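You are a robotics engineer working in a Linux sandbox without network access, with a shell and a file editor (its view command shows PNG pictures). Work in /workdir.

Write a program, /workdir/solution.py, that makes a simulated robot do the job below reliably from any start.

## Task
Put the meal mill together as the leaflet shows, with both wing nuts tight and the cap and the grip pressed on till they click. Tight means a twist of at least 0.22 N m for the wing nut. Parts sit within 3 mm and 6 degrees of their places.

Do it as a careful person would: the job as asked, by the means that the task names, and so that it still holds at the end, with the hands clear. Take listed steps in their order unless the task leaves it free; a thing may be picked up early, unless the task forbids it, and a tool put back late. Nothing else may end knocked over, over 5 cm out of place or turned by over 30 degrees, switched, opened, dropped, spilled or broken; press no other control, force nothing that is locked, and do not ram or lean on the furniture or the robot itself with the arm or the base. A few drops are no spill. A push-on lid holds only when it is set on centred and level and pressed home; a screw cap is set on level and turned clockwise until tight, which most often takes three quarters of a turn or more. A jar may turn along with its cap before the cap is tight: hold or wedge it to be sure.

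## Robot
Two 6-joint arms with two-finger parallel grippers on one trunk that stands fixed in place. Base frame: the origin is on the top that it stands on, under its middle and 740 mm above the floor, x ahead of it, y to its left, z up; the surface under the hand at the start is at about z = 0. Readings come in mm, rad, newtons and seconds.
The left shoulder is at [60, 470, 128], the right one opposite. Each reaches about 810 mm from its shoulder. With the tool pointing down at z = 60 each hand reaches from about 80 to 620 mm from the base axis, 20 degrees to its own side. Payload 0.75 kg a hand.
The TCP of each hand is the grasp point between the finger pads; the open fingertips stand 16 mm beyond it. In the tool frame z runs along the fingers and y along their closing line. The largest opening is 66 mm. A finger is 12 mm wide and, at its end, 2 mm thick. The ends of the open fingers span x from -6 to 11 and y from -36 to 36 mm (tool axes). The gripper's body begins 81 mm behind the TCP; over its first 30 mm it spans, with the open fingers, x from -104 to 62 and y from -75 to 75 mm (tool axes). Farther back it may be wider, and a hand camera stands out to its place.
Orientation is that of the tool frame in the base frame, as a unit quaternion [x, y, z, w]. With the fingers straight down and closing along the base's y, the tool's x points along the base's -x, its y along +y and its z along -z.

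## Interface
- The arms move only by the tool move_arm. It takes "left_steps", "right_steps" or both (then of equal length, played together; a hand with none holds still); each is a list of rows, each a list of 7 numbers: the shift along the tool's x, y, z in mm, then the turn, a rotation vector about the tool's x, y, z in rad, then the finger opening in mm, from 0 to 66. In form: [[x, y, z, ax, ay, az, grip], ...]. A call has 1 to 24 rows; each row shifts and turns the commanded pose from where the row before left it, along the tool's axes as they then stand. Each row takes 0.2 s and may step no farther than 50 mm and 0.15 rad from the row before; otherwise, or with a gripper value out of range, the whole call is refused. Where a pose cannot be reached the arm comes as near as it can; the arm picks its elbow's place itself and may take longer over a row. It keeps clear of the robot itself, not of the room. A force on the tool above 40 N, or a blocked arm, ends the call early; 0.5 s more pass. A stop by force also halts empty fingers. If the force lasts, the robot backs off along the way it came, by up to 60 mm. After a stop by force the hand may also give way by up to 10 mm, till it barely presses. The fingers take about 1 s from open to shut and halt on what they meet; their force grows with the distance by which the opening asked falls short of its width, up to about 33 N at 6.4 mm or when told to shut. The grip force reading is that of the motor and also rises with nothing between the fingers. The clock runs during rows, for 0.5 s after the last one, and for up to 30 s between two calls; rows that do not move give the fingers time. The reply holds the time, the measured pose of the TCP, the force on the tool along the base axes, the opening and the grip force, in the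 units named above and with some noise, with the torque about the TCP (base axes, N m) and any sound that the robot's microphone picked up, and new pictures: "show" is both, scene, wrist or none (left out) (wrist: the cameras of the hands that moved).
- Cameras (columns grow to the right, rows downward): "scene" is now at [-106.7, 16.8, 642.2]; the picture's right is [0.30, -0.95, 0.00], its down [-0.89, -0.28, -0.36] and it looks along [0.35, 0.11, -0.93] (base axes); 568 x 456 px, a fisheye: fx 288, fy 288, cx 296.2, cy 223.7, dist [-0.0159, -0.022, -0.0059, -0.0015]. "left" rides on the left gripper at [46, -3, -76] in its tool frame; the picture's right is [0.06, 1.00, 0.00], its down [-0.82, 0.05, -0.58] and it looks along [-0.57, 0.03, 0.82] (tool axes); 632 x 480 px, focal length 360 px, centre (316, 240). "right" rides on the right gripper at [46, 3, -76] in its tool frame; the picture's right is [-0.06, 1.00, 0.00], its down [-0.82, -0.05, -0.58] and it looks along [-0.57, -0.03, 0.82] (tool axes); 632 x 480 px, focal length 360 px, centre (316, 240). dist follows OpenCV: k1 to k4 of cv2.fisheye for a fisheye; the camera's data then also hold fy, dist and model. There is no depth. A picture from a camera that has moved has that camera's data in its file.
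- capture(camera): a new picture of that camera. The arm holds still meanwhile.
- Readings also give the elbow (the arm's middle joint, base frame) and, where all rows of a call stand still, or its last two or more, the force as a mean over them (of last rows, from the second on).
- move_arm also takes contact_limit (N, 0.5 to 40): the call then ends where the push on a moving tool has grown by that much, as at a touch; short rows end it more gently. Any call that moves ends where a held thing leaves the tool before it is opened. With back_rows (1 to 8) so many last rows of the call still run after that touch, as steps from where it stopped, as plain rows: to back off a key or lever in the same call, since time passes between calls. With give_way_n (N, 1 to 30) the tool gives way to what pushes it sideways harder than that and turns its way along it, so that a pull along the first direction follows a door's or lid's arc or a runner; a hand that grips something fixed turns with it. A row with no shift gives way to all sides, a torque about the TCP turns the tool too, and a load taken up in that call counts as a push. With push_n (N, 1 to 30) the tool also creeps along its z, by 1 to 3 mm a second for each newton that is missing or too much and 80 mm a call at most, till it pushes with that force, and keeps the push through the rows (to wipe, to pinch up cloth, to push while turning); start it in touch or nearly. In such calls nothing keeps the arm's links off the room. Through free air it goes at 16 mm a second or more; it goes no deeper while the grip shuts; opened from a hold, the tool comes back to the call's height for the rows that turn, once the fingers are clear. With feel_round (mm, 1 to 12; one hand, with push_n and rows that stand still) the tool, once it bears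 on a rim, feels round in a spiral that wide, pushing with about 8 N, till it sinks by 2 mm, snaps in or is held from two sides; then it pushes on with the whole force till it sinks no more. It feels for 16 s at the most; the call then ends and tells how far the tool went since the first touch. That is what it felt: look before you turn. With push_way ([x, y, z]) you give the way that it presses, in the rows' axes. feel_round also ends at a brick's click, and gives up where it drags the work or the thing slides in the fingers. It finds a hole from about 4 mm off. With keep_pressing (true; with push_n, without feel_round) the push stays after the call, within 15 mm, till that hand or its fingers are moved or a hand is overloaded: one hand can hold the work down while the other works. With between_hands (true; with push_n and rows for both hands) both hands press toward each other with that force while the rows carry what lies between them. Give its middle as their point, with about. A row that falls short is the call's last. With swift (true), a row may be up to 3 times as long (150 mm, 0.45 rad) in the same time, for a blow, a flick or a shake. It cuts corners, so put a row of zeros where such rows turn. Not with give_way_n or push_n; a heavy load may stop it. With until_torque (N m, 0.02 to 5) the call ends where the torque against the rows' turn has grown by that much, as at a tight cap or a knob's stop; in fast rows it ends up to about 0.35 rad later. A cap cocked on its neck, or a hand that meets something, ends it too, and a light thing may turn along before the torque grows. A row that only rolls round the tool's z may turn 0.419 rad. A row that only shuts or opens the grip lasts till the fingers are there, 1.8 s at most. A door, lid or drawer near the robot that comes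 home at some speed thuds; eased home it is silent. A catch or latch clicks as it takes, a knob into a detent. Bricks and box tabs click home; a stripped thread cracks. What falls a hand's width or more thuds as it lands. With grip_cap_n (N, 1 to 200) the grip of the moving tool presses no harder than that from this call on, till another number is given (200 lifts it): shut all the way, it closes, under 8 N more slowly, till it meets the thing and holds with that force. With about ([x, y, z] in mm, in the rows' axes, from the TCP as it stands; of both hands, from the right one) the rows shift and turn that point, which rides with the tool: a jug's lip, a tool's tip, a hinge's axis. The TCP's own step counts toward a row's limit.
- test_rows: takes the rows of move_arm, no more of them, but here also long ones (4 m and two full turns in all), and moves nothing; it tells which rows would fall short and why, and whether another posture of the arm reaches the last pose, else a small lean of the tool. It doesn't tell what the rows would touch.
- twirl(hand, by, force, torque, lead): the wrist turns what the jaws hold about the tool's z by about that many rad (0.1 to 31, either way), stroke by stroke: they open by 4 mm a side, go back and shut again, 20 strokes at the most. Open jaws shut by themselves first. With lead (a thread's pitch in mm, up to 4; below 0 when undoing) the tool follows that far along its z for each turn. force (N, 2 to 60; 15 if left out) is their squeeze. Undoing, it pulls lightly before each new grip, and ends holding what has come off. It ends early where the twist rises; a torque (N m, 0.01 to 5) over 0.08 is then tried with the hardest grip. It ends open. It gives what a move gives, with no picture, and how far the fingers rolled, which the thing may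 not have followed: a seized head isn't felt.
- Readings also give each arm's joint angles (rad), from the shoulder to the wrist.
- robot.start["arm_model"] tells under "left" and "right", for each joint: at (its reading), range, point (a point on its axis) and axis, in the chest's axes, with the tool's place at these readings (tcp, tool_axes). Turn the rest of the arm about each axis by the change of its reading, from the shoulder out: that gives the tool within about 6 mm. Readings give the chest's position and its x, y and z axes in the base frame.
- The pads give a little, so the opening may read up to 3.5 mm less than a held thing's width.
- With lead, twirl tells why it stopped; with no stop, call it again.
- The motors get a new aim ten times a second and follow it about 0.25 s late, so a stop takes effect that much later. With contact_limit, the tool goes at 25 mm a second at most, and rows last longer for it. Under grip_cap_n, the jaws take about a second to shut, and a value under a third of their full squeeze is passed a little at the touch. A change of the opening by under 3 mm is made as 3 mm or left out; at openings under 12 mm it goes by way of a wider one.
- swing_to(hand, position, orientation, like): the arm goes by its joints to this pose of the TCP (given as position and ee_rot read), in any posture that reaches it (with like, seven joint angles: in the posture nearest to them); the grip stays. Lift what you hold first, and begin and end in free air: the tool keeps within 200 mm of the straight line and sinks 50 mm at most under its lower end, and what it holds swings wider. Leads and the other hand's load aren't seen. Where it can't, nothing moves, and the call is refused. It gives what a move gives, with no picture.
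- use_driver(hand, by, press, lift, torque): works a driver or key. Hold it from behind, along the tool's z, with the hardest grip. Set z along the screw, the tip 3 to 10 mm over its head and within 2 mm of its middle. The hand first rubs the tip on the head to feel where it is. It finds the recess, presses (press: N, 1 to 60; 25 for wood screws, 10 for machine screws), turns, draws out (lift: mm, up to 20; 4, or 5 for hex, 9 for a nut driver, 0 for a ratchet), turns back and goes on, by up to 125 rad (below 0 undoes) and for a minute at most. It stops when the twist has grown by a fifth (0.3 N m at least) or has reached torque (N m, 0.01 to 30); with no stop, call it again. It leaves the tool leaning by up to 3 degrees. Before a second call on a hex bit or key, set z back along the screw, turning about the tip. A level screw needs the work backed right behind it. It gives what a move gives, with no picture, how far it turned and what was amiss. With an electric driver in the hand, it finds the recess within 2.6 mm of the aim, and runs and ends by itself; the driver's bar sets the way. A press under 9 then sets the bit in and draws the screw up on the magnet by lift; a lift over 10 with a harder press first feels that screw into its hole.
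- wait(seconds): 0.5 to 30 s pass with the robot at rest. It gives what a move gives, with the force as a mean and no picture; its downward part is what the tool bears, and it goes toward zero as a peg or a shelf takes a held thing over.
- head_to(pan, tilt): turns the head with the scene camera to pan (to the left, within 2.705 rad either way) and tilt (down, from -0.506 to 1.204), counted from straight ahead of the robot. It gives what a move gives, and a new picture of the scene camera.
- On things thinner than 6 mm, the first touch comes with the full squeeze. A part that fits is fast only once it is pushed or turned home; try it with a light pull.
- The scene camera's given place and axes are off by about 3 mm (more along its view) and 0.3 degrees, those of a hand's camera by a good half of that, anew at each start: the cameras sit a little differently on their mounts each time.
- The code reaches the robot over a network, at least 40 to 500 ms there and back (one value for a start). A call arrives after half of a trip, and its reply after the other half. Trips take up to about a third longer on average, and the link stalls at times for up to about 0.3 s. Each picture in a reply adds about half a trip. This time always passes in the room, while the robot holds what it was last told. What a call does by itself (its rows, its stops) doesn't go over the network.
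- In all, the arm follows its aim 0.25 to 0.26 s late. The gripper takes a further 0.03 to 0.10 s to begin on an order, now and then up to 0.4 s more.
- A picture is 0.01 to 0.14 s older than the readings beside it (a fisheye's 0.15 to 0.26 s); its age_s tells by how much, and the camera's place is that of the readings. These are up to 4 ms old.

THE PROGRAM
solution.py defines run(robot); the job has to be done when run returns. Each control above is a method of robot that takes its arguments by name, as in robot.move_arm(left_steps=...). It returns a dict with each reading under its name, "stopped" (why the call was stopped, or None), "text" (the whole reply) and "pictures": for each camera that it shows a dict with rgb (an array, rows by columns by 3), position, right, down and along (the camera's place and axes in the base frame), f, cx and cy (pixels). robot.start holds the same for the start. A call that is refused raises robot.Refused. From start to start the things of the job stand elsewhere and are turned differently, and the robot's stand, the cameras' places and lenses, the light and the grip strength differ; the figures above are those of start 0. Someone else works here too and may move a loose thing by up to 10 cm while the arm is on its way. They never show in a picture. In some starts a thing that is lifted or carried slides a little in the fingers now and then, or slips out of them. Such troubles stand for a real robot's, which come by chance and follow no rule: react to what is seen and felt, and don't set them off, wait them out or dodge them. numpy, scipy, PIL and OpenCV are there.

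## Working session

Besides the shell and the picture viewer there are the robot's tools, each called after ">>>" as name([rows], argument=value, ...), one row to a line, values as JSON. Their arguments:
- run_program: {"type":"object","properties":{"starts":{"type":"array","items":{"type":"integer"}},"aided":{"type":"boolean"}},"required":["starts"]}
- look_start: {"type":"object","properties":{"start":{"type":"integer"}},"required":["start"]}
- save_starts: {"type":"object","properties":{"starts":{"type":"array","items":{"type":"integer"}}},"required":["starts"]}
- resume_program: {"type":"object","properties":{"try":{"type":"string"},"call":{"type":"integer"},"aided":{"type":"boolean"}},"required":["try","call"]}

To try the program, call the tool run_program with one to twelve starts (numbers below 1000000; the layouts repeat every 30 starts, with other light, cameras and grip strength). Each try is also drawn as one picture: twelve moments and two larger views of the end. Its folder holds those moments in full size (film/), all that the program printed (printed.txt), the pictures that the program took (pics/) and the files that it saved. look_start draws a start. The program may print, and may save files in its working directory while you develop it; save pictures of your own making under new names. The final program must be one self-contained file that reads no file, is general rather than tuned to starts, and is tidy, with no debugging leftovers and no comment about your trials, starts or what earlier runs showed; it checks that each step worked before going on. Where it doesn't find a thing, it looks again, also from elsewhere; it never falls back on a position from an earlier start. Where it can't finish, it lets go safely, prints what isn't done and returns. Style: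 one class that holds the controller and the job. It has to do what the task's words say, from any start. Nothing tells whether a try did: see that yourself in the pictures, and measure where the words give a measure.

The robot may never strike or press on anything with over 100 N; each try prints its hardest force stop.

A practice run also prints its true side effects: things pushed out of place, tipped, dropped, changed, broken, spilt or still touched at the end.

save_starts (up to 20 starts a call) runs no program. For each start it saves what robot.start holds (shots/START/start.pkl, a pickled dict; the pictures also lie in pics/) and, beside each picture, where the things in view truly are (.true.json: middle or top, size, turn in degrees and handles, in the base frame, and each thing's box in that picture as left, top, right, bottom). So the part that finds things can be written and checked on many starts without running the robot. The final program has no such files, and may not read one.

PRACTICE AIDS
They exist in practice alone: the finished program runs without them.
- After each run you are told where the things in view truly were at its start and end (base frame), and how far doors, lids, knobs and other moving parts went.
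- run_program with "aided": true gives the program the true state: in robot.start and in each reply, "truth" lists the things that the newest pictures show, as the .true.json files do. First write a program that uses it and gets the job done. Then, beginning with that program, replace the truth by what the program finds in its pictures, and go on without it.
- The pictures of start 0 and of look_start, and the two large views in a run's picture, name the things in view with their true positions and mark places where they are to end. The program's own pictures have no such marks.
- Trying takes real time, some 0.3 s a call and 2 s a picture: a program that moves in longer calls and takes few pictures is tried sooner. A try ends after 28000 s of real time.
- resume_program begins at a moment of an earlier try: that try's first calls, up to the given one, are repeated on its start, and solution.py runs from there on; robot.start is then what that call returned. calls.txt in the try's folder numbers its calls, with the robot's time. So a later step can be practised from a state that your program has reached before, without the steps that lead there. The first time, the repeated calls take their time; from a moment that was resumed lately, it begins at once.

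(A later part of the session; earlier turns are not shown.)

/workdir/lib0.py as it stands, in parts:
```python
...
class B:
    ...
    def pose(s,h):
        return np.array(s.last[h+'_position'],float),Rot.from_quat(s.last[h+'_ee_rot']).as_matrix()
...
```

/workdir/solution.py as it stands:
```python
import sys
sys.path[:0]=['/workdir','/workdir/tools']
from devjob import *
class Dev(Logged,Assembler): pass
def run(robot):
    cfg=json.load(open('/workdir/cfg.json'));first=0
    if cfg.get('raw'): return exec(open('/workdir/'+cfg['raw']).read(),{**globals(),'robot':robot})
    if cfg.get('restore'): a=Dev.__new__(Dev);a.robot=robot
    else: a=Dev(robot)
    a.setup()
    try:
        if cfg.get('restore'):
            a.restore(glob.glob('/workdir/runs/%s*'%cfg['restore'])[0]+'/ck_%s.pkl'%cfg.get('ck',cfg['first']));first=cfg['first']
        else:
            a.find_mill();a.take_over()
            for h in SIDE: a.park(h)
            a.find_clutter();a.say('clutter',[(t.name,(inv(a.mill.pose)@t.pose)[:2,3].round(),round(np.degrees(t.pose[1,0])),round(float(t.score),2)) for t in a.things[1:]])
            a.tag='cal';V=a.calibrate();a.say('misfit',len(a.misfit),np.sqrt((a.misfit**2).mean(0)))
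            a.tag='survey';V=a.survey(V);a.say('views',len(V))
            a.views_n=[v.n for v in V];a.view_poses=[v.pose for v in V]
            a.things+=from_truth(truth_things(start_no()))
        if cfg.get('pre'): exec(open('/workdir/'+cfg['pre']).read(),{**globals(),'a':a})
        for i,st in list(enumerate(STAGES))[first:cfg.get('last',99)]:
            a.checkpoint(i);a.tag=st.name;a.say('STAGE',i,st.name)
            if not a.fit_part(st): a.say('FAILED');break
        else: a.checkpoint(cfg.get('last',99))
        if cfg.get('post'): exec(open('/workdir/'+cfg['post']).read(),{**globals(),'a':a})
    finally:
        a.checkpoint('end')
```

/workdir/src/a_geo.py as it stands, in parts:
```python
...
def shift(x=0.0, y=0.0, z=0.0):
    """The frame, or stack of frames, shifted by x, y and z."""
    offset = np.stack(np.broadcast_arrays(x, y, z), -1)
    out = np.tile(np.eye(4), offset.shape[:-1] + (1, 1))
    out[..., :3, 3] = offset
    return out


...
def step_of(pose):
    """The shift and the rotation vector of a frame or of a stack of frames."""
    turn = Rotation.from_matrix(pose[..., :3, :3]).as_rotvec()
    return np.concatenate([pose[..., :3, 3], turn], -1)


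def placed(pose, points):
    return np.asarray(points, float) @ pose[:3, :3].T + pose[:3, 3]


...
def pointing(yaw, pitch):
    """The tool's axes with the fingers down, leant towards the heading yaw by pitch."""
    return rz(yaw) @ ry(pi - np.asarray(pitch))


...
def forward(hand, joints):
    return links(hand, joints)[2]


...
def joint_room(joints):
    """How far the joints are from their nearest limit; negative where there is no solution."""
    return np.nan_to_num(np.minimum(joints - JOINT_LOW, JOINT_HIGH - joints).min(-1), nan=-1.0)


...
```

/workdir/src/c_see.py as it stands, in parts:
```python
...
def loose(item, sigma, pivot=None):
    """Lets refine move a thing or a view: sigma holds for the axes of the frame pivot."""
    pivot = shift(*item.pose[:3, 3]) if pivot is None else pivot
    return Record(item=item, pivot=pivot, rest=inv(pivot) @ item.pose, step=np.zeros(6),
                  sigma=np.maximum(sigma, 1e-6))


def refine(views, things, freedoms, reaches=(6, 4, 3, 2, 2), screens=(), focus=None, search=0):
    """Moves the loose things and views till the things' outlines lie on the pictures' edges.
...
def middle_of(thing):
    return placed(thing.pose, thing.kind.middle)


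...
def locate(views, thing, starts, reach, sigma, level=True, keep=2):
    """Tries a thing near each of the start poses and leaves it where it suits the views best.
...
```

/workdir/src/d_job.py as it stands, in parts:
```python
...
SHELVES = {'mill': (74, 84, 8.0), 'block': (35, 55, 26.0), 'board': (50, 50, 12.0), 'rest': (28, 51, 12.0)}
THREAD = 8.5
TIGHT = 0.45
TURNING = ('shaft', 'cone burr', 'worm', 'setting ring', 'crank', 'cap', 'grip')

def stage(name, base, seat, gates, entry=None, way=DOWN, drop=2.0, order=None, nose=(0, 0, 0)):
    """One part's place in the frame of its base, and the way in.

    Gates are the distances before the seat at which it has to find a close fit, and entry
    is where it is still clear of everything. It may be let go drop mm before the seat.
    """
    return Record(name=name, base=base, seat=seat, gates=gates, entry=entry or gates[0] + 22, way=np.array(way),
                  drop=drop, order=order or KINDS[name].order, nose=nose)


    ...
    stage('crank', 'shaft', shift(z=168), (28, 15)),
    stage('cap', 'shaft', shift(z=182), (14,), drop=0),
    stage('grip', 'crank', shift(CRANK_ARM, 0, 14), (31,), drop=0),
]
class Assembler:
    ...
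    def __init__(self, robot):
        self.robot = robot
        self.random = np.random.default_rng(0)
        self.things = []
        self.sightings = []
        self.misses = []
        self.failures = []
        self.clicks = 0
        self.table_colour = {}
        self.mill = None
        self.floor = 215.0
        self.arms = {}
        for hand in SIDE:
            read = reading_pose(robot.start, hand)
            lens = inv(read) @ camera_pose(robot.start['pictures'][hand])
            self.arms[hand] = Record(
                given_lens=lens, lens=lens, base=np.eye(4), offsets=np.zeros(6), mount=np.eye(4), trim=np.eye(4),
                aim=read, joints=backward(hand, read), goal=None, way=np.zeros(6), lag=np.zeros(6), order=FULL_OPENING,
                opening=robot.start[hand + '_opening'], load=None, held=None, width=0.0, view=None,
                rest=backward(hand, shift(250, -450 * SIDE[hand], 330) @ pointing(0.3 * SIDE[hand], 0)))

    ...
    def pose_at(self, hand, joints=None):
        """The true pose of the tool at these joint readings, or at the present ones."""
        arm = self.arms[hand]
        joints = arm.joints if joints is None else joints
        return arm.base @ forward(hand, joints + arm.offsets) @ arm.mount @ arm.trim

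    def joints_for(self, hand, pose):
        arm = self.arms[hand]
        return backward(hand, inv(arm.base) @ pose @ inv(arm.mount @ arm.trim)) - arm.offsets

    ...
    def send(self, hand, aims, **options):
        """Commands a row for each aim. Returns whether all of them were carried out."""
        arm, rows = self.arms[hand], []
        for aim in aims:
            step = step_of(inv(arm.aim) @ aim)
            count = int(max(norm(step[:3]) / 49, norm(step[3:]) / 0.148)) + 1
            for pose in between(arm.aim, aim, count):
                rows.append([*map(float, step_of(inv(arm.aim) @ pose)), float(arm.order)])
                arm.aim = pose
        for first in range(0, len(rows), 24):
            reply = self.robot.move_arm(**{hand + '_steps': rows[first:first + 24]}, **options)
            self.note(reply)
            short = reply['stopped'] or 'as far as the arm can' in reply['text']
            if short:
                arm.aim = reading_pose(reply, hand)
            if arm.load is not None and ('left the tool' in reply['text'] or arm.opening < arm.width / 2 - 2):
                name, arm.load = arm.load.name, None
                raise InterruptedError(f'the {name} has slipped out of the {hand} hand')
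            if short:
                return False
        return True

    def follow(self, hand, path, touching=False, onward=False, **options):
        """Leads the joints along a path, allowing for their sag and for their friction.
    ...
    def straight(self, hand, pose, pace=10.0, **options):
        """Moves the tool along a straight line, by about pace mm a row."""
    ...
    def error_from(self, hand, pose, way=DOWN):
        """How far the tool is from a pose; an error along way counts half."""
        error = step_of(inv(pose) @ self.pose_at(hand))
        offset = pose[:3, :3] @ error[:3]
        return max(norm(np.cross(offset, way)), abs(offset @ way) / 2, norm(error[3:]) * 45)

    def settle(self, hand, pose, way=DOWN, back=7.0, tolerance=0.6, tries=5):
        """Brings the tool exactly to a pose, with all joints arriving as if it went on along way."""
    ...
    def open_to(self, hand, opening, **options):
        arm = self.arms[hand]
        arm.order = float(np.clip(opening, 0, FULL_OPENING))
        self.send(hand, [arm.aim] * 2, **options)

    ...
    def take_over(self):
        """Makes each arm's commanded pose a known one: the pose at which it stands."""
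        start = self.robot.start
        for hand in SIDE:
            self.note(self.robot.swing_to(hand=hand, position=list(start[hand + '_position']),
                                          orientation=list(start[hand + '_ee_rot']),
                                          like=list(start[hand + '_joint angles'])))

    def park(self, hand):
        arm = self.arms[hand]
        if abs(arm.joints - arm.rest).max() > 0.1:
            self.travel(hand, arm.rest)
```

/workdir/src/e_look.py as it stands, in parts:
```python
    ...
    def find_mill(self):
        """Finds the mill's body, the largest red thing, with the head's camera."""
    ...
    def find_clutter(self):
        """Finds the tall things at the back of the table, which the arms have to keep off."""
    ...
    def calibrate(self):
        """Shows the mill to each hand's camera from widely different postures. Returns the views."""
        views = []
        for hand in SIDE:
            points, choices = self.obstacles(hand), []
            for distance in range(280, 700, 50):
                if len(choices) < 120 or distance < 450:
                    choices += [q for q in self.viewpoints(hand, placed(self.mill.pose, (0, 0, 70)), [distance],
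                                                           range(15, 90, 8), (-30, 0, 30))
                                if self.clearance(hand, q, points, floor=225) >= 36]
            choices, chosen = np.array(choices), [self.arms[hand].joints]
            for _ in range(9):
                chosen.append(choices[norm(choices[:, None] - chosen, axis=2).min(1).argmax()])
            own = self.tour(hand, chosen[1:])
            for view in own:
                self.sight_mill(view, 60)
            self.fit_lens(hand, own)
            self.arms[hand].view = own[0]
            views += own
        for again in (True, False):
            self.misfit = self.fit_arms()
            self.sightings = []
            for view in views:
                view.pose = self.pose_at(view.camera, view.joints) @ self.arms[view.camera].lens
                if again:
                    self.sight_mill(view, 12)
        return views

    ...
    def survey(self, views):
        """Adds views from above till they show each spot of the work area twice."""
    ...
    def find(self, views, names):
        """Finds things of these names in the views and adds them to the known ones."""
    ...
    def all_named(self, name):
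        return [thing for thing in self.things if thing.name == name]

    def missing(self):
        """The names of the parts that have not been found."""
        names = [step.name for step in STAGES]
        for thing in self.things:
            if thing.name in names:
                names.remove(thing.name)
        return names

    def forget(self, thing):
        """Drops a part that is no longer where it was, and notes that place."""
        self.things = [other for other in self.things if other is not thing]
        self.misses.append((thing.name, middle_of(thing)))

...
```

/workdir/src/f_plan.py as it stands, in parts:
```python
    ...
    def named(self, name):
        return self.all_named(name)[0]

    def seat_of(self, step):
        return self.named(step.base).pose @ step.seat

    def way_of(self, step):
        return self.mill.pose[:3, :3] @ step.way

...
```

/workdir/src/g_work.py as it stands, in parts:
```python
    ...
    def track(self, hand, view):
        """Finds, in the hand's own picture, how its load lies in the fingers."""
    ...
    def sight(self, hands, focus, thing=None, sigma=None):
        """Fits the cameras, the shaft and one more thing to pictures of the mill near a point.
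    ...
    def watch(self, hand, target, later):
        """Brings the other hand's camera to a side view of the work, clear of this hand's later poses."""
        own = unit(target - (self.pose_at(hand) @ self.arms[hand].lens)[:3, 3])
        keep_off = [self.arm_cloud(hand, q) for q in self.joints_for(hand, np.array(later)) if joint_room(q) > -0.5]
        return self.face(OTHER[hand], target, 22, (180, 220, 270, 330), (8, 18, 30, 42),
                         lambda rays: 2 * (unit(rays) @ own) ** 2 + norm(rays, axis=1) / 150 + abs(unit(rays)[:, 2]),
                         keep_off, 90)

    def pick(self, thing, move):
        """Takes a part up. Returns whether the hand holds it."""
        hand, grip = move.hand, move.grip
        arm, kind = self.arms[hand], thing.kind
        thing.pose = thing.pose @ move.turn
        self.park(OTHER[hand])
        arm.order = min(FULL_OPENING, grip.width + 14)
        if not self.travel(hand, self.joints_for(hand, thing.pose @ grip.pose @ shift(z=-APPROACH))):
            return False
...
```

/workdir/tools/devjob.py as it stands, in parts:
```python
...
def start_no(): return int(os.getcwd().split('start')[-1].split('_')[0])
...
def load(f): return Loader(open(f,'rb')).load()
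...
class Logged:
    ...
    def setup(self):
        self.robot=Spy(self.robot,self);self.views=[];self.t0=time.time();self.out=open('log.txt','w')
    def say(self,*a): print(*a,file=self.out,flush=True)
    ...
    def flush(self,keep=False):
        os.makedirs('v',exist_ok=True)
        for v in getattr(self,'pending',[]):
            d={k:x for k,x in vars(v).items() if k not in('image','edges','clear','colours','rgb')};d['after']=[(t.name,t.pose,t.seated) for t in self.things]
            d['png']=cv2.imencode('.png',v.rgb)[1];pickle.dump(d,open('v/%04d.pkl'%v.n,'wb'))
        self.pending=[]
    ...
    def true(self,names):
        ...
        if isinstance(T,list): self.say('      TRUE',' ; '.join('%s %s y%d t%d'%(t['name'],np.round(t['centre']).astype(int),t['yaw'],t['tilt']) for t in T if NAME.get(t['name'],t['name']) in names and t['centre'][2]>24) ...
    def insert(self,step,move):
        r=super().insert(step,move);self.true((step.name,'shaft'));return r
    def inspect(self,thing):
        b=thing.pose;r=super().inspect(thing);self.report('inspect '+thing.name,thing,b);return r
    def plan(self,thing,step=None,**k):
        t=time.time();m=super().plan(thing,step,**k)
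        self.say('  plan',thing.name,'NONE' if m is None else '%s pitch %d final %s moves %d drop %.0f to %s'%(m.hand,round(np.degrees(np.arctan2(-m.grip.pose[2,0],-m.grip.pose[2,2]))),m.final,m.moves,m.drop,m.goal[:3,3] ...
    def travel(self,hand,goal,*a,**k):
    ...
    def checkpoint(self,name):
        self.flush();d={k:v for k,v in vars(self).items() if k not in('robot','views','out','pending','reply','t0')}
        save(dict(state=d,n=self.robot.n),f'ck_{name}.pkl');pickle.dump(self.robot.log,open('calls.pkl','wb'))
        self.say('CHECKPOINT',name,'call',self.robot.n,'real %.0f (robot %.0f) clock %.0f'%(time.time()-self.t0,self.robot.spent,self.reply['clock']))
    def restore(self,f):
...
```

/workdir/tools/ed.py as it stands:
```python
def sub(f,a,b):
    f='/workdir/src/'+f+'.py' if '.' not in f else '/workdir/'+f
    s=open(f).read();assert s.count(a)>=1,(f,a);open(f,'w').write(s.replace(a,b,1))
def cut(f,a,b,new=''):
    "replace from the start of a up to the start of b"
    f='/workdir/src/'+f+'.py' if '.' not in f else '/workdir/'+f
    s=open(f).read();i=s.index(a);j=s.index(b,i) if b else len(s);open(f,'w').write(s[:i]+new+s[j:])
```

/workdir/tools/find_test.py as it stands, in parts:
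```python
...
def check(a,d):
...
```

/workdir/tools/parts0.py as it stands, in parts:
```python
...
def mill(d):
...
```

```bash
cd /workdir; cat > /tmp/e.py <<'E'
import sys;sys.path[:0]=['/workdir/tools']
from ed import *
cut('g_work',"    def pick(",None,'''    def grasp(self, thing, hand, grip):
        """Closes the hand, which stands before a part, on it. Returns whether it holds it."""
        arm, goal = self.arms[hand], thing.pose @ grip.pose
        self.straight(hand, goal @ shift(z=-12), 7)
        self.straight(hand, goal, 4)
        if self.error_from(hand, goal, goal[:3, 2]) > 1.5:
            self.settle(hand, goal, goal[:3, 2], tolerance=1.2, tries=2)
        self.report('grasp', Record(pose=self.pose_at(hand)), goal)
        self.open_to(hand, 0)
        if abs(arm.opening + 1.5 - grip.width) > 3 + grip.width / 8:
            self.release(hand, grip.width)
            return False
        arm.held = inv(self.pose_at(hand)) @ thing.pose
        arm.held[1, 3] = inv(grip.pose)[1, 3]
        arm.load, arm.width = thing, arm.opening
        return True

    def pick(self, thing, move):
        """Takes a part up from where it rests. Returns whether the hand holds it."""
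        hand, grip = move.hand, move.grip
        thing.pose = thing.pose @ move.turn
        self.park(OTHER[hand])
        self.arms[hand].order = min(FULL_OPENING, grip.width + 14)
        if not self.travel(hand, self.joints_for(hand, thing.pose @ grip.pose @ shift(z=-APPROACH))):
            return False
        self.straight(hand, thing.pose @ grip.pose @ shift(z=-32))
        view, before = self.look(hand), thing.pose
        locate([view], thing, [before], 4, (1.5, 1.5, 0.7, 0.002, 0.002, 0.03), level=False)
        self.report('pre-grasp', thing, before)
        if thing.score < 0.25:
            thing.pose = before
            self.straight(hand, self.pose_at(hand) @ shift(z=32 - APPROACH))
            return False
        move.origin = thing.pose
        if not self.grasp(thing, hand, grip):
            return False
        self.straight(hand, shift(z=35) @ self.pose_at(hand), 6)
        before = thing.pose
        self.track(hand, self.look(hand))
        self.report('in hand', thing, before)
        return True

    def release(self, hand, width):
        """Lets go and backs away."""
        self.arms[hand].load = None
        self.open_to(hand, width + 9)
        self.straight(hand, self.pose_at(hand) @ shift(z=-40))

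    def set_down(self, move, place):
        """Sets the load down at a resting pose. Returns whether it got there."""
        hand, arm = move.hand, self.arms[move.hand]
        thing = arm.load
        if not self.travel(hand, self.joints_for(hand, shift(z=35) @ place @ inv(arm.held))):
            return False
        self.track(hand, self.look(hand))
        goal = place @ inv(arm.held)
        self.straight(hand, shift(z=10) @ goal, 7)
        self.straight(hand, shift(z=-0.5) @ goal, 3, touching=True)
        self.report('set down', thing, place)
        self.release(hand, move.grip.width)
        thing.pose = place
        return True

    # ----------------------------------------------------------------------- fitting

    def before_seat(self, step, move, distance):
        """The pose of a part on its way, so far before its seat."""
        return self.seat_of(step) @ shift(*(-distance * step.seat[:3, :3].T @ step.way)) @ move.goal

    def tool_for(self, step, move, distance):
        return self.before_seat(step, move, distance) @ inv(self.arms[move.hand].held)

    def advance(self, step, move, distance, stride):
        """Moves the load on along its way, a stride at a time. Returns by how much it falls short."""
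        arm, way = self.arms[move.hand], self.way_of(step)

        def ahead():
            return (self.seat_of(step) - arm.load.pose)[:3, 3] @ way

        for target in np.linspace(ahead(), distance, int(abs(ahead() - distance) / stride) + 2)[1:]:
            self.straight(move.hand, self.tool_for(step, move, target), 2.5, touching=True, onward=True)
            if ahead() - target > 4.5:
                break
        return ahead() - distance

    def aim_at(self, step, move, hands, gate):
        """Lines the load up, by sight, just before a gate."""
        for look in range(3):
            self.sight(hands, placed(self.before_seat(step, move, gate), step.nose))
            self.report('sighted', self.arms[move.hand].load, self.before_seat(step, move, gate + 3))
            goal = self.tool_for(step, move, gate + 3)
            if look and self.error_from(move.hand, goal, self.way_of(step)) < 0.9:
                break
            miss = self.settle(move.hand, goal, self.way_of(step), 4.0)
            self.report('settled %.2f' % miss, self.arms[move.hand].load, self.before_seat(step, move, gate + 3))

    def pass_gates(self, step, move, hands):
        """Leads the load from before its first gate to its seat. Returns whether it got through."""
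        hand = move.hand
        for gate in step.gates:
            for attempt in range(4):
                if gate == step.gates[0] or attempt:
                    self.aim_at(step, move, hands, gate)
                else:
                    self.advance(step, move, gate + 3, 14)
                short = self.advance(step, move, max(gate - 8, move.drop, step.click), 6)
                self.report('gate %d short %.1f' % (gate, short), self.arms[hand].load, self.before_seat(step, move, gate))
                if short < 3.5:
                    break
                self.straight(hand, shift(*(-7 * self.way_of(step))) @ self.pose_at(hand), 3, touching=True)
            else:
                return False
        short = self.advance(step, move, move.drop or step.click - 3, 10)
        self.report('seat short %.1f' % short, self.arms[hand].load, self.before_seat(step, move, 0))
        return True

    def seat_error(self, step, move, thing, hands):
        """Finds a part that was let go on the mill. Returns how far it stands off its seat."""
        thing.pose, sigma = self.before_seat(step, move, 0), (1, 1, 3, 0.02, 0.02, 0.1)
        views = self.sight(hands, middle_of(thing), thing, sigma)
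        best = thing.fit + 0.1, thing.pose
        for distance in range(6, int(step.gates[0]) + 8, 6) if thing.fit < 0.55 else ():
            thing.pose = self.before_seat(step, move, distance)
            refine(views, [thing], [loose(thing, sigma)], (9, 5, 3, 2), [t for t in self.things if t.seated])
            best = max(best, (thing.fit, thing.pose), key=lambda trial: trial[0])
        thing.fit, thing.pose = best
        self.report('let go', thing, self.before_seat(step, move, 0))
        error = step_of(inv(self.before_seat(step, move, 0)) @ thing.pose)
        return max(abs(error[:3] @ move.goal[:3, :3].T @ step.seat[:3, :3].T @ step.way), 25 * norm(error[3:5]))

    def insert(self, step, move):
        """Brings the load to its seat and lets go of it there. Returns whether it sits there."""
        hand, arm = move.hand, self.arms[move.hand]
        thing, gate, hands = arm.load, step.gates[0], [move.hand]
        entry = shift(z=30 * step.way[0]) @ self.tool_for(step, move, step.entry)
        if not self.travel(hand, self.joints_for(hand, entry)):
            return False
        self.straight(hand, self.tool_for(step, move, step.entry))
        later = [self.tool_for(step, move, distance) @ shift(z=-back) for distance, back in ((gate, 0), (0, 0), (0, 40))]
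        if self.watch(hand, placed(self.before_seat(step, move, gate), step.nose), later):
            hands.append(OTHER[hand])
        if step.entry > gate + 40:
            self.sight(hands, middle_of(thing))
            self.report('entry', thing, self.before_seat(step, move, step.entry))
        for _ in range(3):
            try:
                self.straight(hand, self.tool_for(step, move, gate + 7), 5)
                if not self.pass_gates(step, move, hands):
                    break
                slipped = False
            except InterruptedError as slip:
                print(slip)
                slipped = True
            self.release(hand, move.grip.width)
            error = self.seat_error(step, move, thing, hands)
            if thing.fit < 0.45 and slipped:
                self.forget(thing)
                return False
            if error < 2.2 + step.click or thing.fit < 0.45:
                if thing.fit < 0.45:
                    thing.pose = self.before_seat(step, move, 0)
                thing.seated = True
                return True
            self.open_to(hand, move.grip.width + 12)
            if not self.grasp(thing, hand, move.grip):
                return False
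        self.straight(hand, self.tool_for(step, move, step.entry), 5, touching=True)
        self.straight(hand, entry)
        return False

    # --------------------------------------------------------------------- fastening

    def stand_over(self, thing, height, opening, offset=3.6):
        """Brings fingertips, as upright as can be, to a height on the axis of a part on the mill.

        Returns the hands that can see the part, first the one that stands there; none if it failed.
        """
        point = placed(thing.pose, (0, 0, height))
        for lean, hand in product(range(0, 31, 2), sorted(SIDE, key=lambda hand: norm(SHOULDER[hand] - point))):
            axes = pointing(np.arctan2(*(point - SHOULDER[hand])[1::-1]), radians(lean)) @ shift(-offset, 0, -16)
            poses = shift(*point) @ shift(z=np.array([0, 32])) @ axes
            if joint_room(self.joints_for(hand, poses)).min() > 0.04:
                break
        else:
            return []
        self.park(OTHER[hand])
        self.arms[hand].order = FULL_OPENING
        if not self.travel(hand, self.joints_for(hand, poses[1])):
            return []
        swept = [pose @ rz(roll) for pose in poses for roll in np.linspace(-2.8, 2.8, 9)]
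        hands = [hand, OTHER[hand]] if self.watch(hand, point, swept) else [hand]
        self.sight(hands, point, thing, (1, 1, 2, 0.02, 0.02, 0.1))
        self.open_to(hand, opening)
        goal = shift(*placed(thing.pose, (0, 0, height))) @ axes
        miss = self.settle(hand, goal, tolerance=0.8)
        self.report('over lean %d miss %.1f' % (lean, miss), Record(pose=self.pose_at(hand)), goal)
        return hands if miss < 2.5 else []

    def roll(self, hand, angle, pace=0.14, **options):
        """Turns the last joint alone, clockwise from above, to an angle. Returns whether it got there."""
        arm = self.arms[hand]
        goal = np.append(arm.stance[:5], SIDE[hand] * angle)
        first = np.append(arm.stance[:5], arm.goal[5])
        path = np.linspace(first, goal, int(abs(goal - first).max() / pace) + 2)[1:]
        return self.follow(hand, path, touching=True, onward=True, **options)

    def twist(self, hand):
        """The torque with which the work resists a clockwise turn."""
        return -np.dot(self.reply[hand + '_moment'], forward(hand, self.arms[hand].joints)[:3, 2])

    def tighten(self, nut):
        """Runs a wing nut down its post, with the fingers as a fork between its wings."""
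        bottom = self.named('bridge').pose[2, 3] + 10
        hands = self.stand_over(nut, bottom + 10.5 - nut.pose[2, 3], 50, 0.0)
        if not hands:
            return False
        hand, arm, last, tight = hands[0], self.arms[hands[0]], 2.7, False
        arm.stance, wings = arm.goal, (inv(self.pose_at(hand)) @ nut.pose)[:2, 1]
        angle = (SIDE[hand] * arm.joints[5] + np.arctan2(wings[1], wings[0]) + 2.8) % pi - 2.8
        for stroke in range(16):
            self.roll(hand, angle)
            self.open_to(hand, 22)
            if not self.roll(hand, last, 0.07, until_torque=0.16):
                self.report('stop twist %.2f at %.2f' % (self.twist(hand), SIDE[hand] * arm.joints[5]), nut, nut.pose)
                for angle in np.arange(SIDE[hand] * arm.joints[5], last + 0.1, 0.025):
                    self.roll(hand, angle)
                    self.report('  twist %.2f at %.3f/%.3f' % (self.twist(hand), angle, SIDE[hand] * arm.joints[5]), nut, nut.pose)
                    tight = self.twist(hand) > TIGHT
                    if tight:
                        break
            self.report('stroke twist %.2f' % self.twist(hand), nut, nut.pose)
            self.roll(hand, SIDE[hand] * arm.joints[5] - 0.3)
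            self.open_to(hand, 50)
            self.peek(hands, nut)
            if tight:
                break
            angle = last - pi - 0.95
        self.straight(hand, shift(z=32) @ self.pose_at(hand))
        return self.confirm(nut, hands, bottom) and tight

    def peek(self, *_):
        pass

    def confirm(self, thing, hands, height):
        """Whether a part that was driven home is seen at this height."""
        self.open_to(hands[0], FULL_OPENING)
        start = shift(z=height - thing.pose[2, 3]) @ thing.pose
        thing.pose = start
        views = self.sight(hands, middle_of(thing), thing, (1, 1, 3, 0.02, 0.02, 0.1))
        if thing.name == 'wing nut':
            locate(views, thing, start @ rz(np.arange(0, pi, 0.15)), 3, (0.5, 0.5, 3, 0.02, 0.02, 0.1), level=False)
        self.report('confirm', thing, start)
        return thing.pose[2, 3] < height + 2.0

    def press(self, step, thing):
        """Pushes on the top of a part with the closed fingers, by small steps, till it clicks."""
        hands = self.stand_over(thing, thing.kind.mesh.corners[:, 2].max() + 3, 0)
        if not hands:
            return False
        hand, arm, clicks = hands[0], self.arms[hands[0]], self.clicks
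        start, rest, push = self.pose_at(hand), np.array(self.reply[hand + '_wrist_force']), np.zeros(3)
        for _ in range(50):
            clicked = self.clicks > clicks
            aside = 0.12 * (push[:2] - push[:2].clip(-3, 3))
            moved = self.send(hand, [shift(*aside, -2.5 if push[2] < 18 else -1.2) @ arm.aim])
            push = self.reply[hand + '_wrist_force'] - rest
            self.report('push %s' % push.round(), Record(pose=self.pose_at(hand)), start)
            if clicked or not moved or push[2] > 34 or norm((self.pose_at(hand) - start)[:2, 3]) > 6:
                break
        self.straight(hand, start, 3, touching=True, onward=True)
        self.straight(hand, shift(z=29) @ start)
        return self.confirm(thing, hands, self.seat_of(step)[2, 3]) and self.clicks > clicks

    def square_crank(self):
        """Turns the crank by its grip till it lies along the bridge, as in the leaflet."""
        grip, axis = self.named('grip'), self.mill.pose
        for _ in range(3):
            x, y, _ = placed(inv(axis), grip.pose[:3, 3])
            hands = abs(x) > 2 and self.stand_over(grip, 40, 48)
            if not hands:
                break
            x, y, _ = placed(inv(axis), grip.pose[:3, 3])
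            hand, turn = hands[0], axis @ rz(np.arctan2(-x, -y)) @ inv(axis)
            goal = turn @ self.pose_at(hand)
            self.open_to(hand, 0)
            self.straight(hand, goal, 2, touching=True, onward=True)
            self.release(hand, 40)
            for thing in self.things:
                if thing.name in TURNING:
                    thing.pose = turn @ thing.pose
            self.confirm(grip, hands, grip.pose[2, 3])

    # ----------------------------------------------------------------------- the job

    def report(self, *_):
        pass

    def fetch(self, step):
        """A loose part for a stage, just seen from near; None if none can be found."""
        side, searches = np.sign(step.seat[1, 3]), 0
        for _ in range(9):
            spare = [thing for thing in self.all_named(step.name) if not thing.seated]
            if not spare:
                self.search(step.name, searches % 2 == 1)
                searches += 1
                continue
            thing = max(spare, key=lambda thing: side * thing.pose[1, 3])
            if self.inspect(thing):
                return thing
        return None

    def handle(self, thing, step=None, depth=0):
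        """Makes one move with a part, or with one that is in its way.

        Returns whether the part has come to its seat or, without a stage, to a free spot.
        """
        move = self.plan(thing, step)
        if move is None:
            blocker = self.blocker(thing, step) if depth < 2 else None
            if blocker is not None and self.inspect(blocker):
                self.handle(blocker, None, depth + 1)
            return False
        try:
            if self.pick(thing, move):
                if self.insert(step, move) if move.final else self.set_down(move, move.goal):
                    return move.final or not step
                if self.arms[move.hand].load is not None and not self.set_down(move, move.origin):
                    raise RuntimeError(f'there is no way to put the {thing.name} down')
        except InterruptedError as slip:
            print(slip)
            self.straight(move.hand, shift(z=30) @ self.pose_at(move.hand))
            self.forget(thing)
        else:
            self.failures.append((move.hand, id(move.grip)))
        return False

    def make_room(self):
        """Moves the parts that are in the way to free spots."""
        for _ in range(10):
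            misplaced = self.misplaced()
            if not misplaced:
                break
            thing = misplaced[self.random.integers(len(misplaced))]
            if self.inspect(thing):
                self.handle(thing)
            elif thing.name in self.missing():
                self.search(thing.name, False)

    def fit_part(self, step):
        """Does one stage of the leaflet. Returns whether it is done."""
        for _ in range(10):
            thing = self.fetch(step)
            if thing is None:
                return False
            clicks = self.clicks
            if self.handle(thing, step):
                if step.name == 'wing nut':
                    return any(self.tighten(thing) for _ in range(2))
                return not step.click or self.clicks > clicks or any(self.press(step, thing) for _ in range(3))
        return False

    def prepare(self):
        """Calibrates the arms and finds all things. Returns whether the mill was found."""
        if not self.find_mill():
            return False
        self.take_over()
        for hand in SIDE:
            self.park(hand)
        self.find_clutter()
        self.find(self.survey(self.calibrate()), ['block', 'board', *self.missing()])
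        if self.missing():
            self.search(None, True)
        return True
''')
sub('d_job',"order=None, nose=(0, 0, 0)):","order=None, nose=(0, 0, 0), click=0.0):")
sub('d_job',"order=order or KINDS[name].order, nose=nose)","order=order or KINDS[name].order, nose=nose, click=click)")
sub('d_job',"It may be let go drop mm before the seat.\n","It may be let go drop mm before the seat.\n    A part that clicks home has to be pressed for its last click mm.\n")
sub('d_job',"(14,), drop=0)","(14,), drop=0, click=5)")
sub('d_job',"(31,), drop=0)","(31,), drop=0, click=5)")
sub('d_job',"THREAD = 8.5\n","")
sub('d_job',"goal=None, way","goal=None, stance=None, way")
# harness
open('/workdir/solution.py','w').write('''import sys
sys.path[:0]=['/workdir','/workdir/tools']
from devjob import *
class Dev(Logged,Assembler): pass
def run(robot):
    cfg=json.load(open('/workdir/cfg.json'));first=0
    if cfg.get('raw'): return exec(open('/workdir/'+cfg['raw']).read(),{**globals(),'robot':robot})
    if cfg.get('restore'): a=Dev.__new__(Dev);a.robot=robot
    else: a=Dev(robot)
    a.setup()
    try:
        if cfg.get('restore'):
            a.restore(glob.glob('/workdir/runs/%s*'%cfg['restore'])[0]+'/ck_%s.pkl'%cfg.get('ck',cfg['first']));first=cfg['first']
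        else:
            a.tag='prepare';a.prepare();a.check_truth();a.checkpoint('found');a.tag='room';a.make_room()
        if cfg.get('pre'): exec(open('/workdir/'+cfg['pre']).read(),{**globals(),'a':a})
        for i,st in list(enumerate(STAGES))[first:cfg.get('last',99)]:
            if i in cfg.get('skip',()): continue
            a.checkpoint(i);a.tag=st.name;a.say('STAGE',i,st.name)
            if not a.fit_part(st):
                a.say('FAILED',i,st.name)
                if not (cfg.get('go_on') and sum(t.seated for t in a.things)>i+1): break
        else:
            a.checkpoint(cfg.get('last',99))
            if 'last' not in cfg:
                a.tag='square';a.say('STAGE square');a.square_crank();a.say('ALL DONE')
        if cfg.get('post'): exec(open('/workdir/'+cfg['post']).read(),{**globals(),'a':a})
        for h in SIDE: a.park(h)
    except Exception:
        import traceback;a.say('CRASH',traceback.format_exc()[-1200:])
    finally:
        a.checkpoint('end')
''')
sub('tools/devjob.py',"    def insert(self,step,move):","""    def survey(self,views):
        V=super().survey(views)
        if not hasattr(self,'views_n'): self.views_n=[v.n for v in V];self.view_poses=[v.pose for v in V];self.say('misfit',len(self.misfit),np.sqrt((self.misfit**2).mean(0)),'views',len(V))
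        self.flush();return V
    def check_truth(self):
        import find_test;self.found=[];bad,sc,ex=find_test.check(self,'start%d'%start_no());self.say('FOUND bad',bad,'missing',self.missing())
    def search(self,name,everywhere):
        self.say('  SEARCH',name,everywhere);super().search(name,everywhere);self.flush();self.say('   got',[(t.name,middle_of(t).round(),round(float(t.score),2)) for t in self.all_named(name) if not t.seated],'missing',self.missing())
    def misplaced(self):
        r=super().misplaced();self.say('  misplaced',[t.name for t in r]);return r
    def peek(self,hands,thing):
        if self.robot.start.get('truth'): self.look(hands[-1]);self.true((thing.name,))
    def confirm(self,thing,*a):
        r=super().confirm(thing,*a);self.true((thing.name,'crank'));return r
    def insert(self,step,move):""")
sub('tools/devjob.py',"'left the tool'" if False else "    def plan(self,thing,step=None,**k):\n        t=time.time();m=super().plan(thing,step,**k)","    def plan(self,thing,step=None,without=()):\n        t=time.time();m=super().plan(thing,step,without)\n        if len(without): return m")
sub('tools/devjob.py',"if k not in('image','edges','clear','colours','rgb')}","if k not in('image','edges','clear','colours','rgb','open')}")
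sub('tools/devjob.py',"d={k:v for k,v in vars(self).items() if k not in('robot','views','out','pending','reply','t0')}","d={k:v for k,v in vars(self).items() if k not in('robot','views','out','pending','reply','t0','found')}")
sub('tools/devjob.py',"r=super().inspect(thing);self.report('inspect '+thing.name,thing,b);return r","n=thing.name;r=super().inspect(thing);self.report('inspect %s%s'%(n,'' if r else ' NO '+thing.name),thing,b);return r")
sub('e_look',"            self.arms[hand].view = own[0]\n","            self.arms[hand].view = Record(**{key: vars(own[0])[key] for key in ('image', 'clear', 'focal', 'centre', 'dist')})\n")
E
python /tmp/e.py; grep -n "self.found" src/*.py; python -c "
import sys;sys.path[:0]=['/workdir/tools']
import devjob"; cat >> tools/devjob.py <<'E'
import builtins
def print(*a,**k):
    builtins.print(*a,**k)
E
sed -i '/^import builtins$/,$d' tools/devjob.py; echo '{"go_on":1}' > cfg.json; env | grep -i -E "omp|blas"; head -3 solution.py
```

```text
import sys
sys.path[:0]=['/workdir','/workdir/tools']
from devjob import *
```

```bash
cd /workdir; ls; cat cfg.json; cat solution.py; wc -l src/*; cat tools/devjob.py; cat tools/lg.sh
```

```text
__pycache__
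build
cfg.json
ex
lib0.py
lib1.py
mill_d.pkl
mills.pkl
pics
ramp_out.pkl
runs
shots
solution.py
src
start0
tools
view
vis1.py
{"go_on":1}
import sys
sys.path[:0]=['/workdir','/workdir/tools']
from devjob import *
class Dev(Logged,Assembler): pass
def run(robot):
    cfg=json.load(open('/workdir/cfg.json'));first=0
    if cfg.get('raw'): return exec(open('/workdir/'+cfg['raw']).read(),{**globals(),'robot':robot})
    if cfg.get('restore'): a=Dev.__new__(Dev);a.robot=robot
    else: a=Dev(robot)
    a.setup()
    try:
        if cfg.get('restore'):
            a.restore(glob.glob('/workdir/runs/%s*'%cfg['restore'])[0]+'/ck_%s.pkl'%cfg.get('ck',cfg['first']));first=cfg['first']
        else:
            a.tag='prepare';a.prepare();a.check_truth();a.checkpoint('found');a.tag='room';a.make_room()
        if cfg.get('pre'): exec(open('/workdir/'+cfg['pre']).read(),{**globals(),'a':a})
        for i,st in list(enumerate(STAGES))[first:cfg.get('last',99)]:
            if i in cfg.get('skip',()): continue
            a.checkpoint(i);a.tag=st.name;a.say('STAGE',i,st.name)
            if not a.fit_part(st):
                a.say('FAILED',i,st.name)
                if not (cfg.get('go_on') and sum(t.seated for t in a.things)>i+1): break
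        else:
            a.checkpoint(cfg.get('last',99))
            if 'last' not in cfg:
                a.tag='square';a.say('STAGE square');a.square_crank();a.say('ALL DONE')
        if cfg.get('post'): exec(open('/workdir/'+cfg['post']).read(),{**globals(),'a':a})
        for h in SIDE: a.park(h)
    except Exception:
        import traceback;a.say('CRASH',traceback.format_exc()[-1200:])
    finally:
        a.checkpoint('end')
   246 src/a_geo.py
    60 src/b_models.py
   120 src/b_parts.py
   373 src/c_see.py
   294 src/d_job.py
   370 src/e_look.py
   196 src/f_plan.py
   445 src/g_work.py
  2104 total
from dev import *
import io
NAME={'meal pan':'pan','mill shaft':'shaft','feed worm':'worm','crank grip':'grip','shaft cap':'cap'}
def truth_things(start):
    seen={}
    for c in ('scene','left','right'):
        for t in json.load(open(f'/workdir/shots/{start%30}/pics/000_{c}.true.json'))['things']: seen[(t['name'],tuple(t['centre']))]=t
    return list(seen.values())
def truth_pose(t):
    n=NAME.get(t['name'],t['name']);K=KINDS[n];c=np.array(t['centre'])
    yaw=radians(t['yaw'])+(pi/2 if n in('bridge','hopper') else 0)
    if t['tilt']<20: R=rz(yaw)
    elif t['tilt']>160: R=rz(yaw)@ry(pi)
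    else: R=rz(yaw)@rx(radians(90 if n!='grip' else 87))@rz(-pi/2)
    return n,shift(*c)@R@shift(*-K.middle)
def new(n,T): return Record(name=n,kind=KINDS[n],pose=T,seated=False)
def keep_outs(M): return [new('leaflet',M),new('tin',M@shift(268,-490))]
def from_truth(L):
    out=[]
    for t in L:
        if t['name'] in('peg board','shaft block','bridge rest'): continue
        n,T=truth_pose(t);out.append(new(n,T))
        if n=='shaft': out.append(new('block',T@shift(30,0,-6)@rz(pi/2)))
        if n=='bridge': out.append(new('rest',T@shift(0,0,-12)))
    return out
def start_no(): return int(os.getcwd().split('start')[-1].split('_')[0])
class Saver(pickle.Pickler):
    def persistent_id(self,o):
        if isinstance(o,Record):
            for n,k in KINDS.items():
                if k is o: return n
class Loader(pickle.Unpickler):
    def persistent_load(self,n): return KINDS[n]
def save(o,f):
    with open(f,'wb') as h: Saver(h).dump(o)
def load(f): return Loader(open(f,'rb')).load()
class Spy:
    "counts and logs the calls"
    def __init__(self,robot,job): self.r=robot;self.start=robot.start;self.Refused=robot.Refused;self.job=job;self.n=0;self.log=[];self.spent=0
    def __getattr__(self,name):
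        f=getattr(self.r,name)
        def call(**k):
            t=time.time();r=f(**k);self.spent+=time.time()-t;self.n+=1;self.last=r
            if r.get('truth'): self.truth=r['truth']
            if name not in('capture','test_rows'):
                self.log.append(dict(n=self.n,name=name,args=k,reply={a:b for a,b in r.items() if a not in('pictures','truth')},aim={h:a.aim for h,a in self.job.arms.items()},lag={h:a.lag for h,a in self.job.arms.items()},way={h:a.way for h,a in self.job.arms.items()}))
                extra=[l for l in r['text'].split('\n') if any(w in l.lower() for w in('click','thud','sound','felt','feel','crack','as far as','twist','slid'))]
                if r['stopped'] or extra: self.job.say('   [%d %s] %s %s'%(self.n,name,r['stopped'],' | '.join(extra)[:400]))
            return r
        return call
class Logged:
    "keeps every view, with the things as they were believed, for later study"
    tag=''
    def setup(self):
        self.robot=Spy(self.robot,self);self.views=[];self.t0=time.time();self.out=open('log.txt','w')
    def say(self,*a): print(*a,file=self.out,flush=True)
    def look(self,camera):
        v=super().look(camera);r=self.robot.last
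        v.rgb=r['pictures'][camera]['rgb'];v.tag=self.tag;v.truth=r.get('truth');v.n=self.robot.n;v.pose0=v.pose;v.table=self.table_colour[camera]
        v.before=[(t.name,t.pose,t.seated) for t in self.things];self.pending=getattr(self,'pending',[])+[v]
        return v
    def flush(self,keep=False):
        os.makedirs('v',exist_ok=True)
        for v in getattr(self,'pending',[]):
            d={k:x for k,x in vars(v).items() if k not in('image','edges','clear','colours','rgb','open')};d['after']=[(t.name,t.pose,t.seated) for t in self.things]
            d['png']=cv2.imencode('.png',v.rgb)[1];pickle.dump(d,open('v/%04d.pkl'%v.n,'wb'))
        self.pending=[]
    def report(self,what,thing,ref):
        e=step_of(inv(ref)@thing.pose);e[:3]=ref[:3,:3]@e[:3];e[3:]=np.degrees(ref[:3,:3]@e[3:])
        V=[v.n for v in getattr(self,'pending',[])];self.flush()
        self.say('  %4d %-22s d=%s r=%s fit %.2f sc %.2f open %s %s'%(self.robot.n,what,e[:3].round(1),e[3:].round(1),getattr(thing,'fit',0),getattr(thing,'score',0),[round(a.opening,1) for a in self.arms.values()],V or ''))
    def true(self,names):
        T=getattr(self.robot,'truth',None)
        if isinstance(T,dict): T=T['things']
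        if isinstance(T,list): self.say('      TRUE',' ; '.join('%s %s y%d t%d'%(t['name'],np.round(t['centre']).astype(int),t['yaw'],t['tilt']) for t in T if NAME.get(t['name'],t['name']) in names and t['centre'][2]>24))
    def survey(self,views):
        V=super().survey(views)
        if not hasattr(self,'views_n'): self.views_n=[v.n for v in V];self.view_poses=[v.pose for v in V];self.say('misfit',len(self.misfit),np.sqrt((self.misfit**2).mean(0)),'views',len(V))
        self.flush();return V
    def check_truth(self):
        import find_test;self.found=[];bad,sc,ex=find_test.check(self,'start%d'%start_no());self.say('FOUND bad',bad,'missing',self.missing())
    def search(self,name,everywhere):
        self.say('  SEARCH',name,everywhere);super().search(name,everywhere);self.flush();self.say('   got',[(t.name,middle_of(t).round(),round(float(t.score),2)) for t in self.all_named(name) if not t.seated],'missing',self.missing())
    def misplaced(self):
        r=super().misplaced();self.say('  misplaced',[t.name for t in r]);return r
    def peek(self,hands,thing):
        if self.robot.start.get('truth'): self.look(hands[-1]);self.true((thing.name,))
    def confirm(self,thing,*a):
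        r=super().confirm(thing,*a);self.true((thing.name,'crank'));return r
    def insert(self,step,move):
        r=super().insert(step,move);self.true((step.name,'shaft'));return r
    def inspect(self,thing):
        b=thing.pose;n=thing.name;r=super().inspect(thing);self.report('inspect %s%s'%(n,'' if r else ' NO '+thing.name),thing,b);return r
    def plan(self,thing,step=None,without=()):
        t=time.time();m=super().plan(thing,step,without)
        if len(without): return m
        self.say('  plan',thing.name,'NONE' if m is None else '%s pitch %d final %s moves %d drop %.0f to %s'%(m.hand,round(np.degrees(np.arctan2(-m.grip.pose[2,0],-m.grip.pose[2,2]))),m.final,m.moves,m.drop,m.goal[:3,3].round()),'%.1fs'%(time.time()-t));return m
    def travel(self,hand,goal,*a,**k):
        r=super().travel(hand,goal,*a,**k)
        if not r: self.say('  travel failed',hand,np.round(goal,2))
        return r
    def checkpoint(self,name):
        self.flush();d={k:v for k,v in vars(self).items() if k not in('robot','views','out','pending','reply','t0','found')}
        save(dict(state=d,n=self.robot.n),f'ck_{name}.pkl');pickle.dump(self.robot.log,open('calls.pkl','wb'))
        self.say('CHECKPOINT',name,'call',self.robot.n,'real %.0f (robot %.0f) clock %.0f'%(time.time()-self.t0,self.robot.spent,self.reply['clock']))
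    def restore(self,f):
        D=load(f);self.floor=0.0;vars(self).update(D['state']);self.robot.n=D['n'];self.reply=self.robot.start
def load_view(run,n):
    if not os.path.isdir(run): run=glob.glob(f'/workdir/runs/{run}*')[0]
    v=Record(**pickle.load(open(f'{run}/v/{n:04d}.pkl','rb')));v.rgb=cv2.imdecode(v.png,1)
    v.image=cv2.GaussianBlur(v.rgb.astype(np.float32),(0,0),0.7);v.clear=np.ones(v.image.shape[:2],np.float32)
    for s in v.screens: v.clear*=1-silhouette(v,s)
    v.edges=edge_map(v.image)*v.clear[...,None];v.colours=colour_maps(v.image,v.clear,v.table);return v
#!/bin/bash
# lg.sh run from-pattern max-lines
d=$(ls -d /workdir/runs/${1:-*}* | tail -1)
sed -E 's/ +/ /g; s/\[ /[/g; s/ \]/]/g; s/-0\. /0 /g; s/\. / /g; s/\.\]/]/g; s/ open \[[^]]*\]//; s/ fit 0.00 sc 0.00//; s/ sc [0-9.]+//' $d/log.txt | sed -n "/${2:-.}/,\$p" | awk '/travel failed|as far as/{n++; if(n>4) next} {print}' | cut -c1-${W:-150} | head -n ${3:-70}; tail -n 6 $d/printed.txt | cut -c1-200
```

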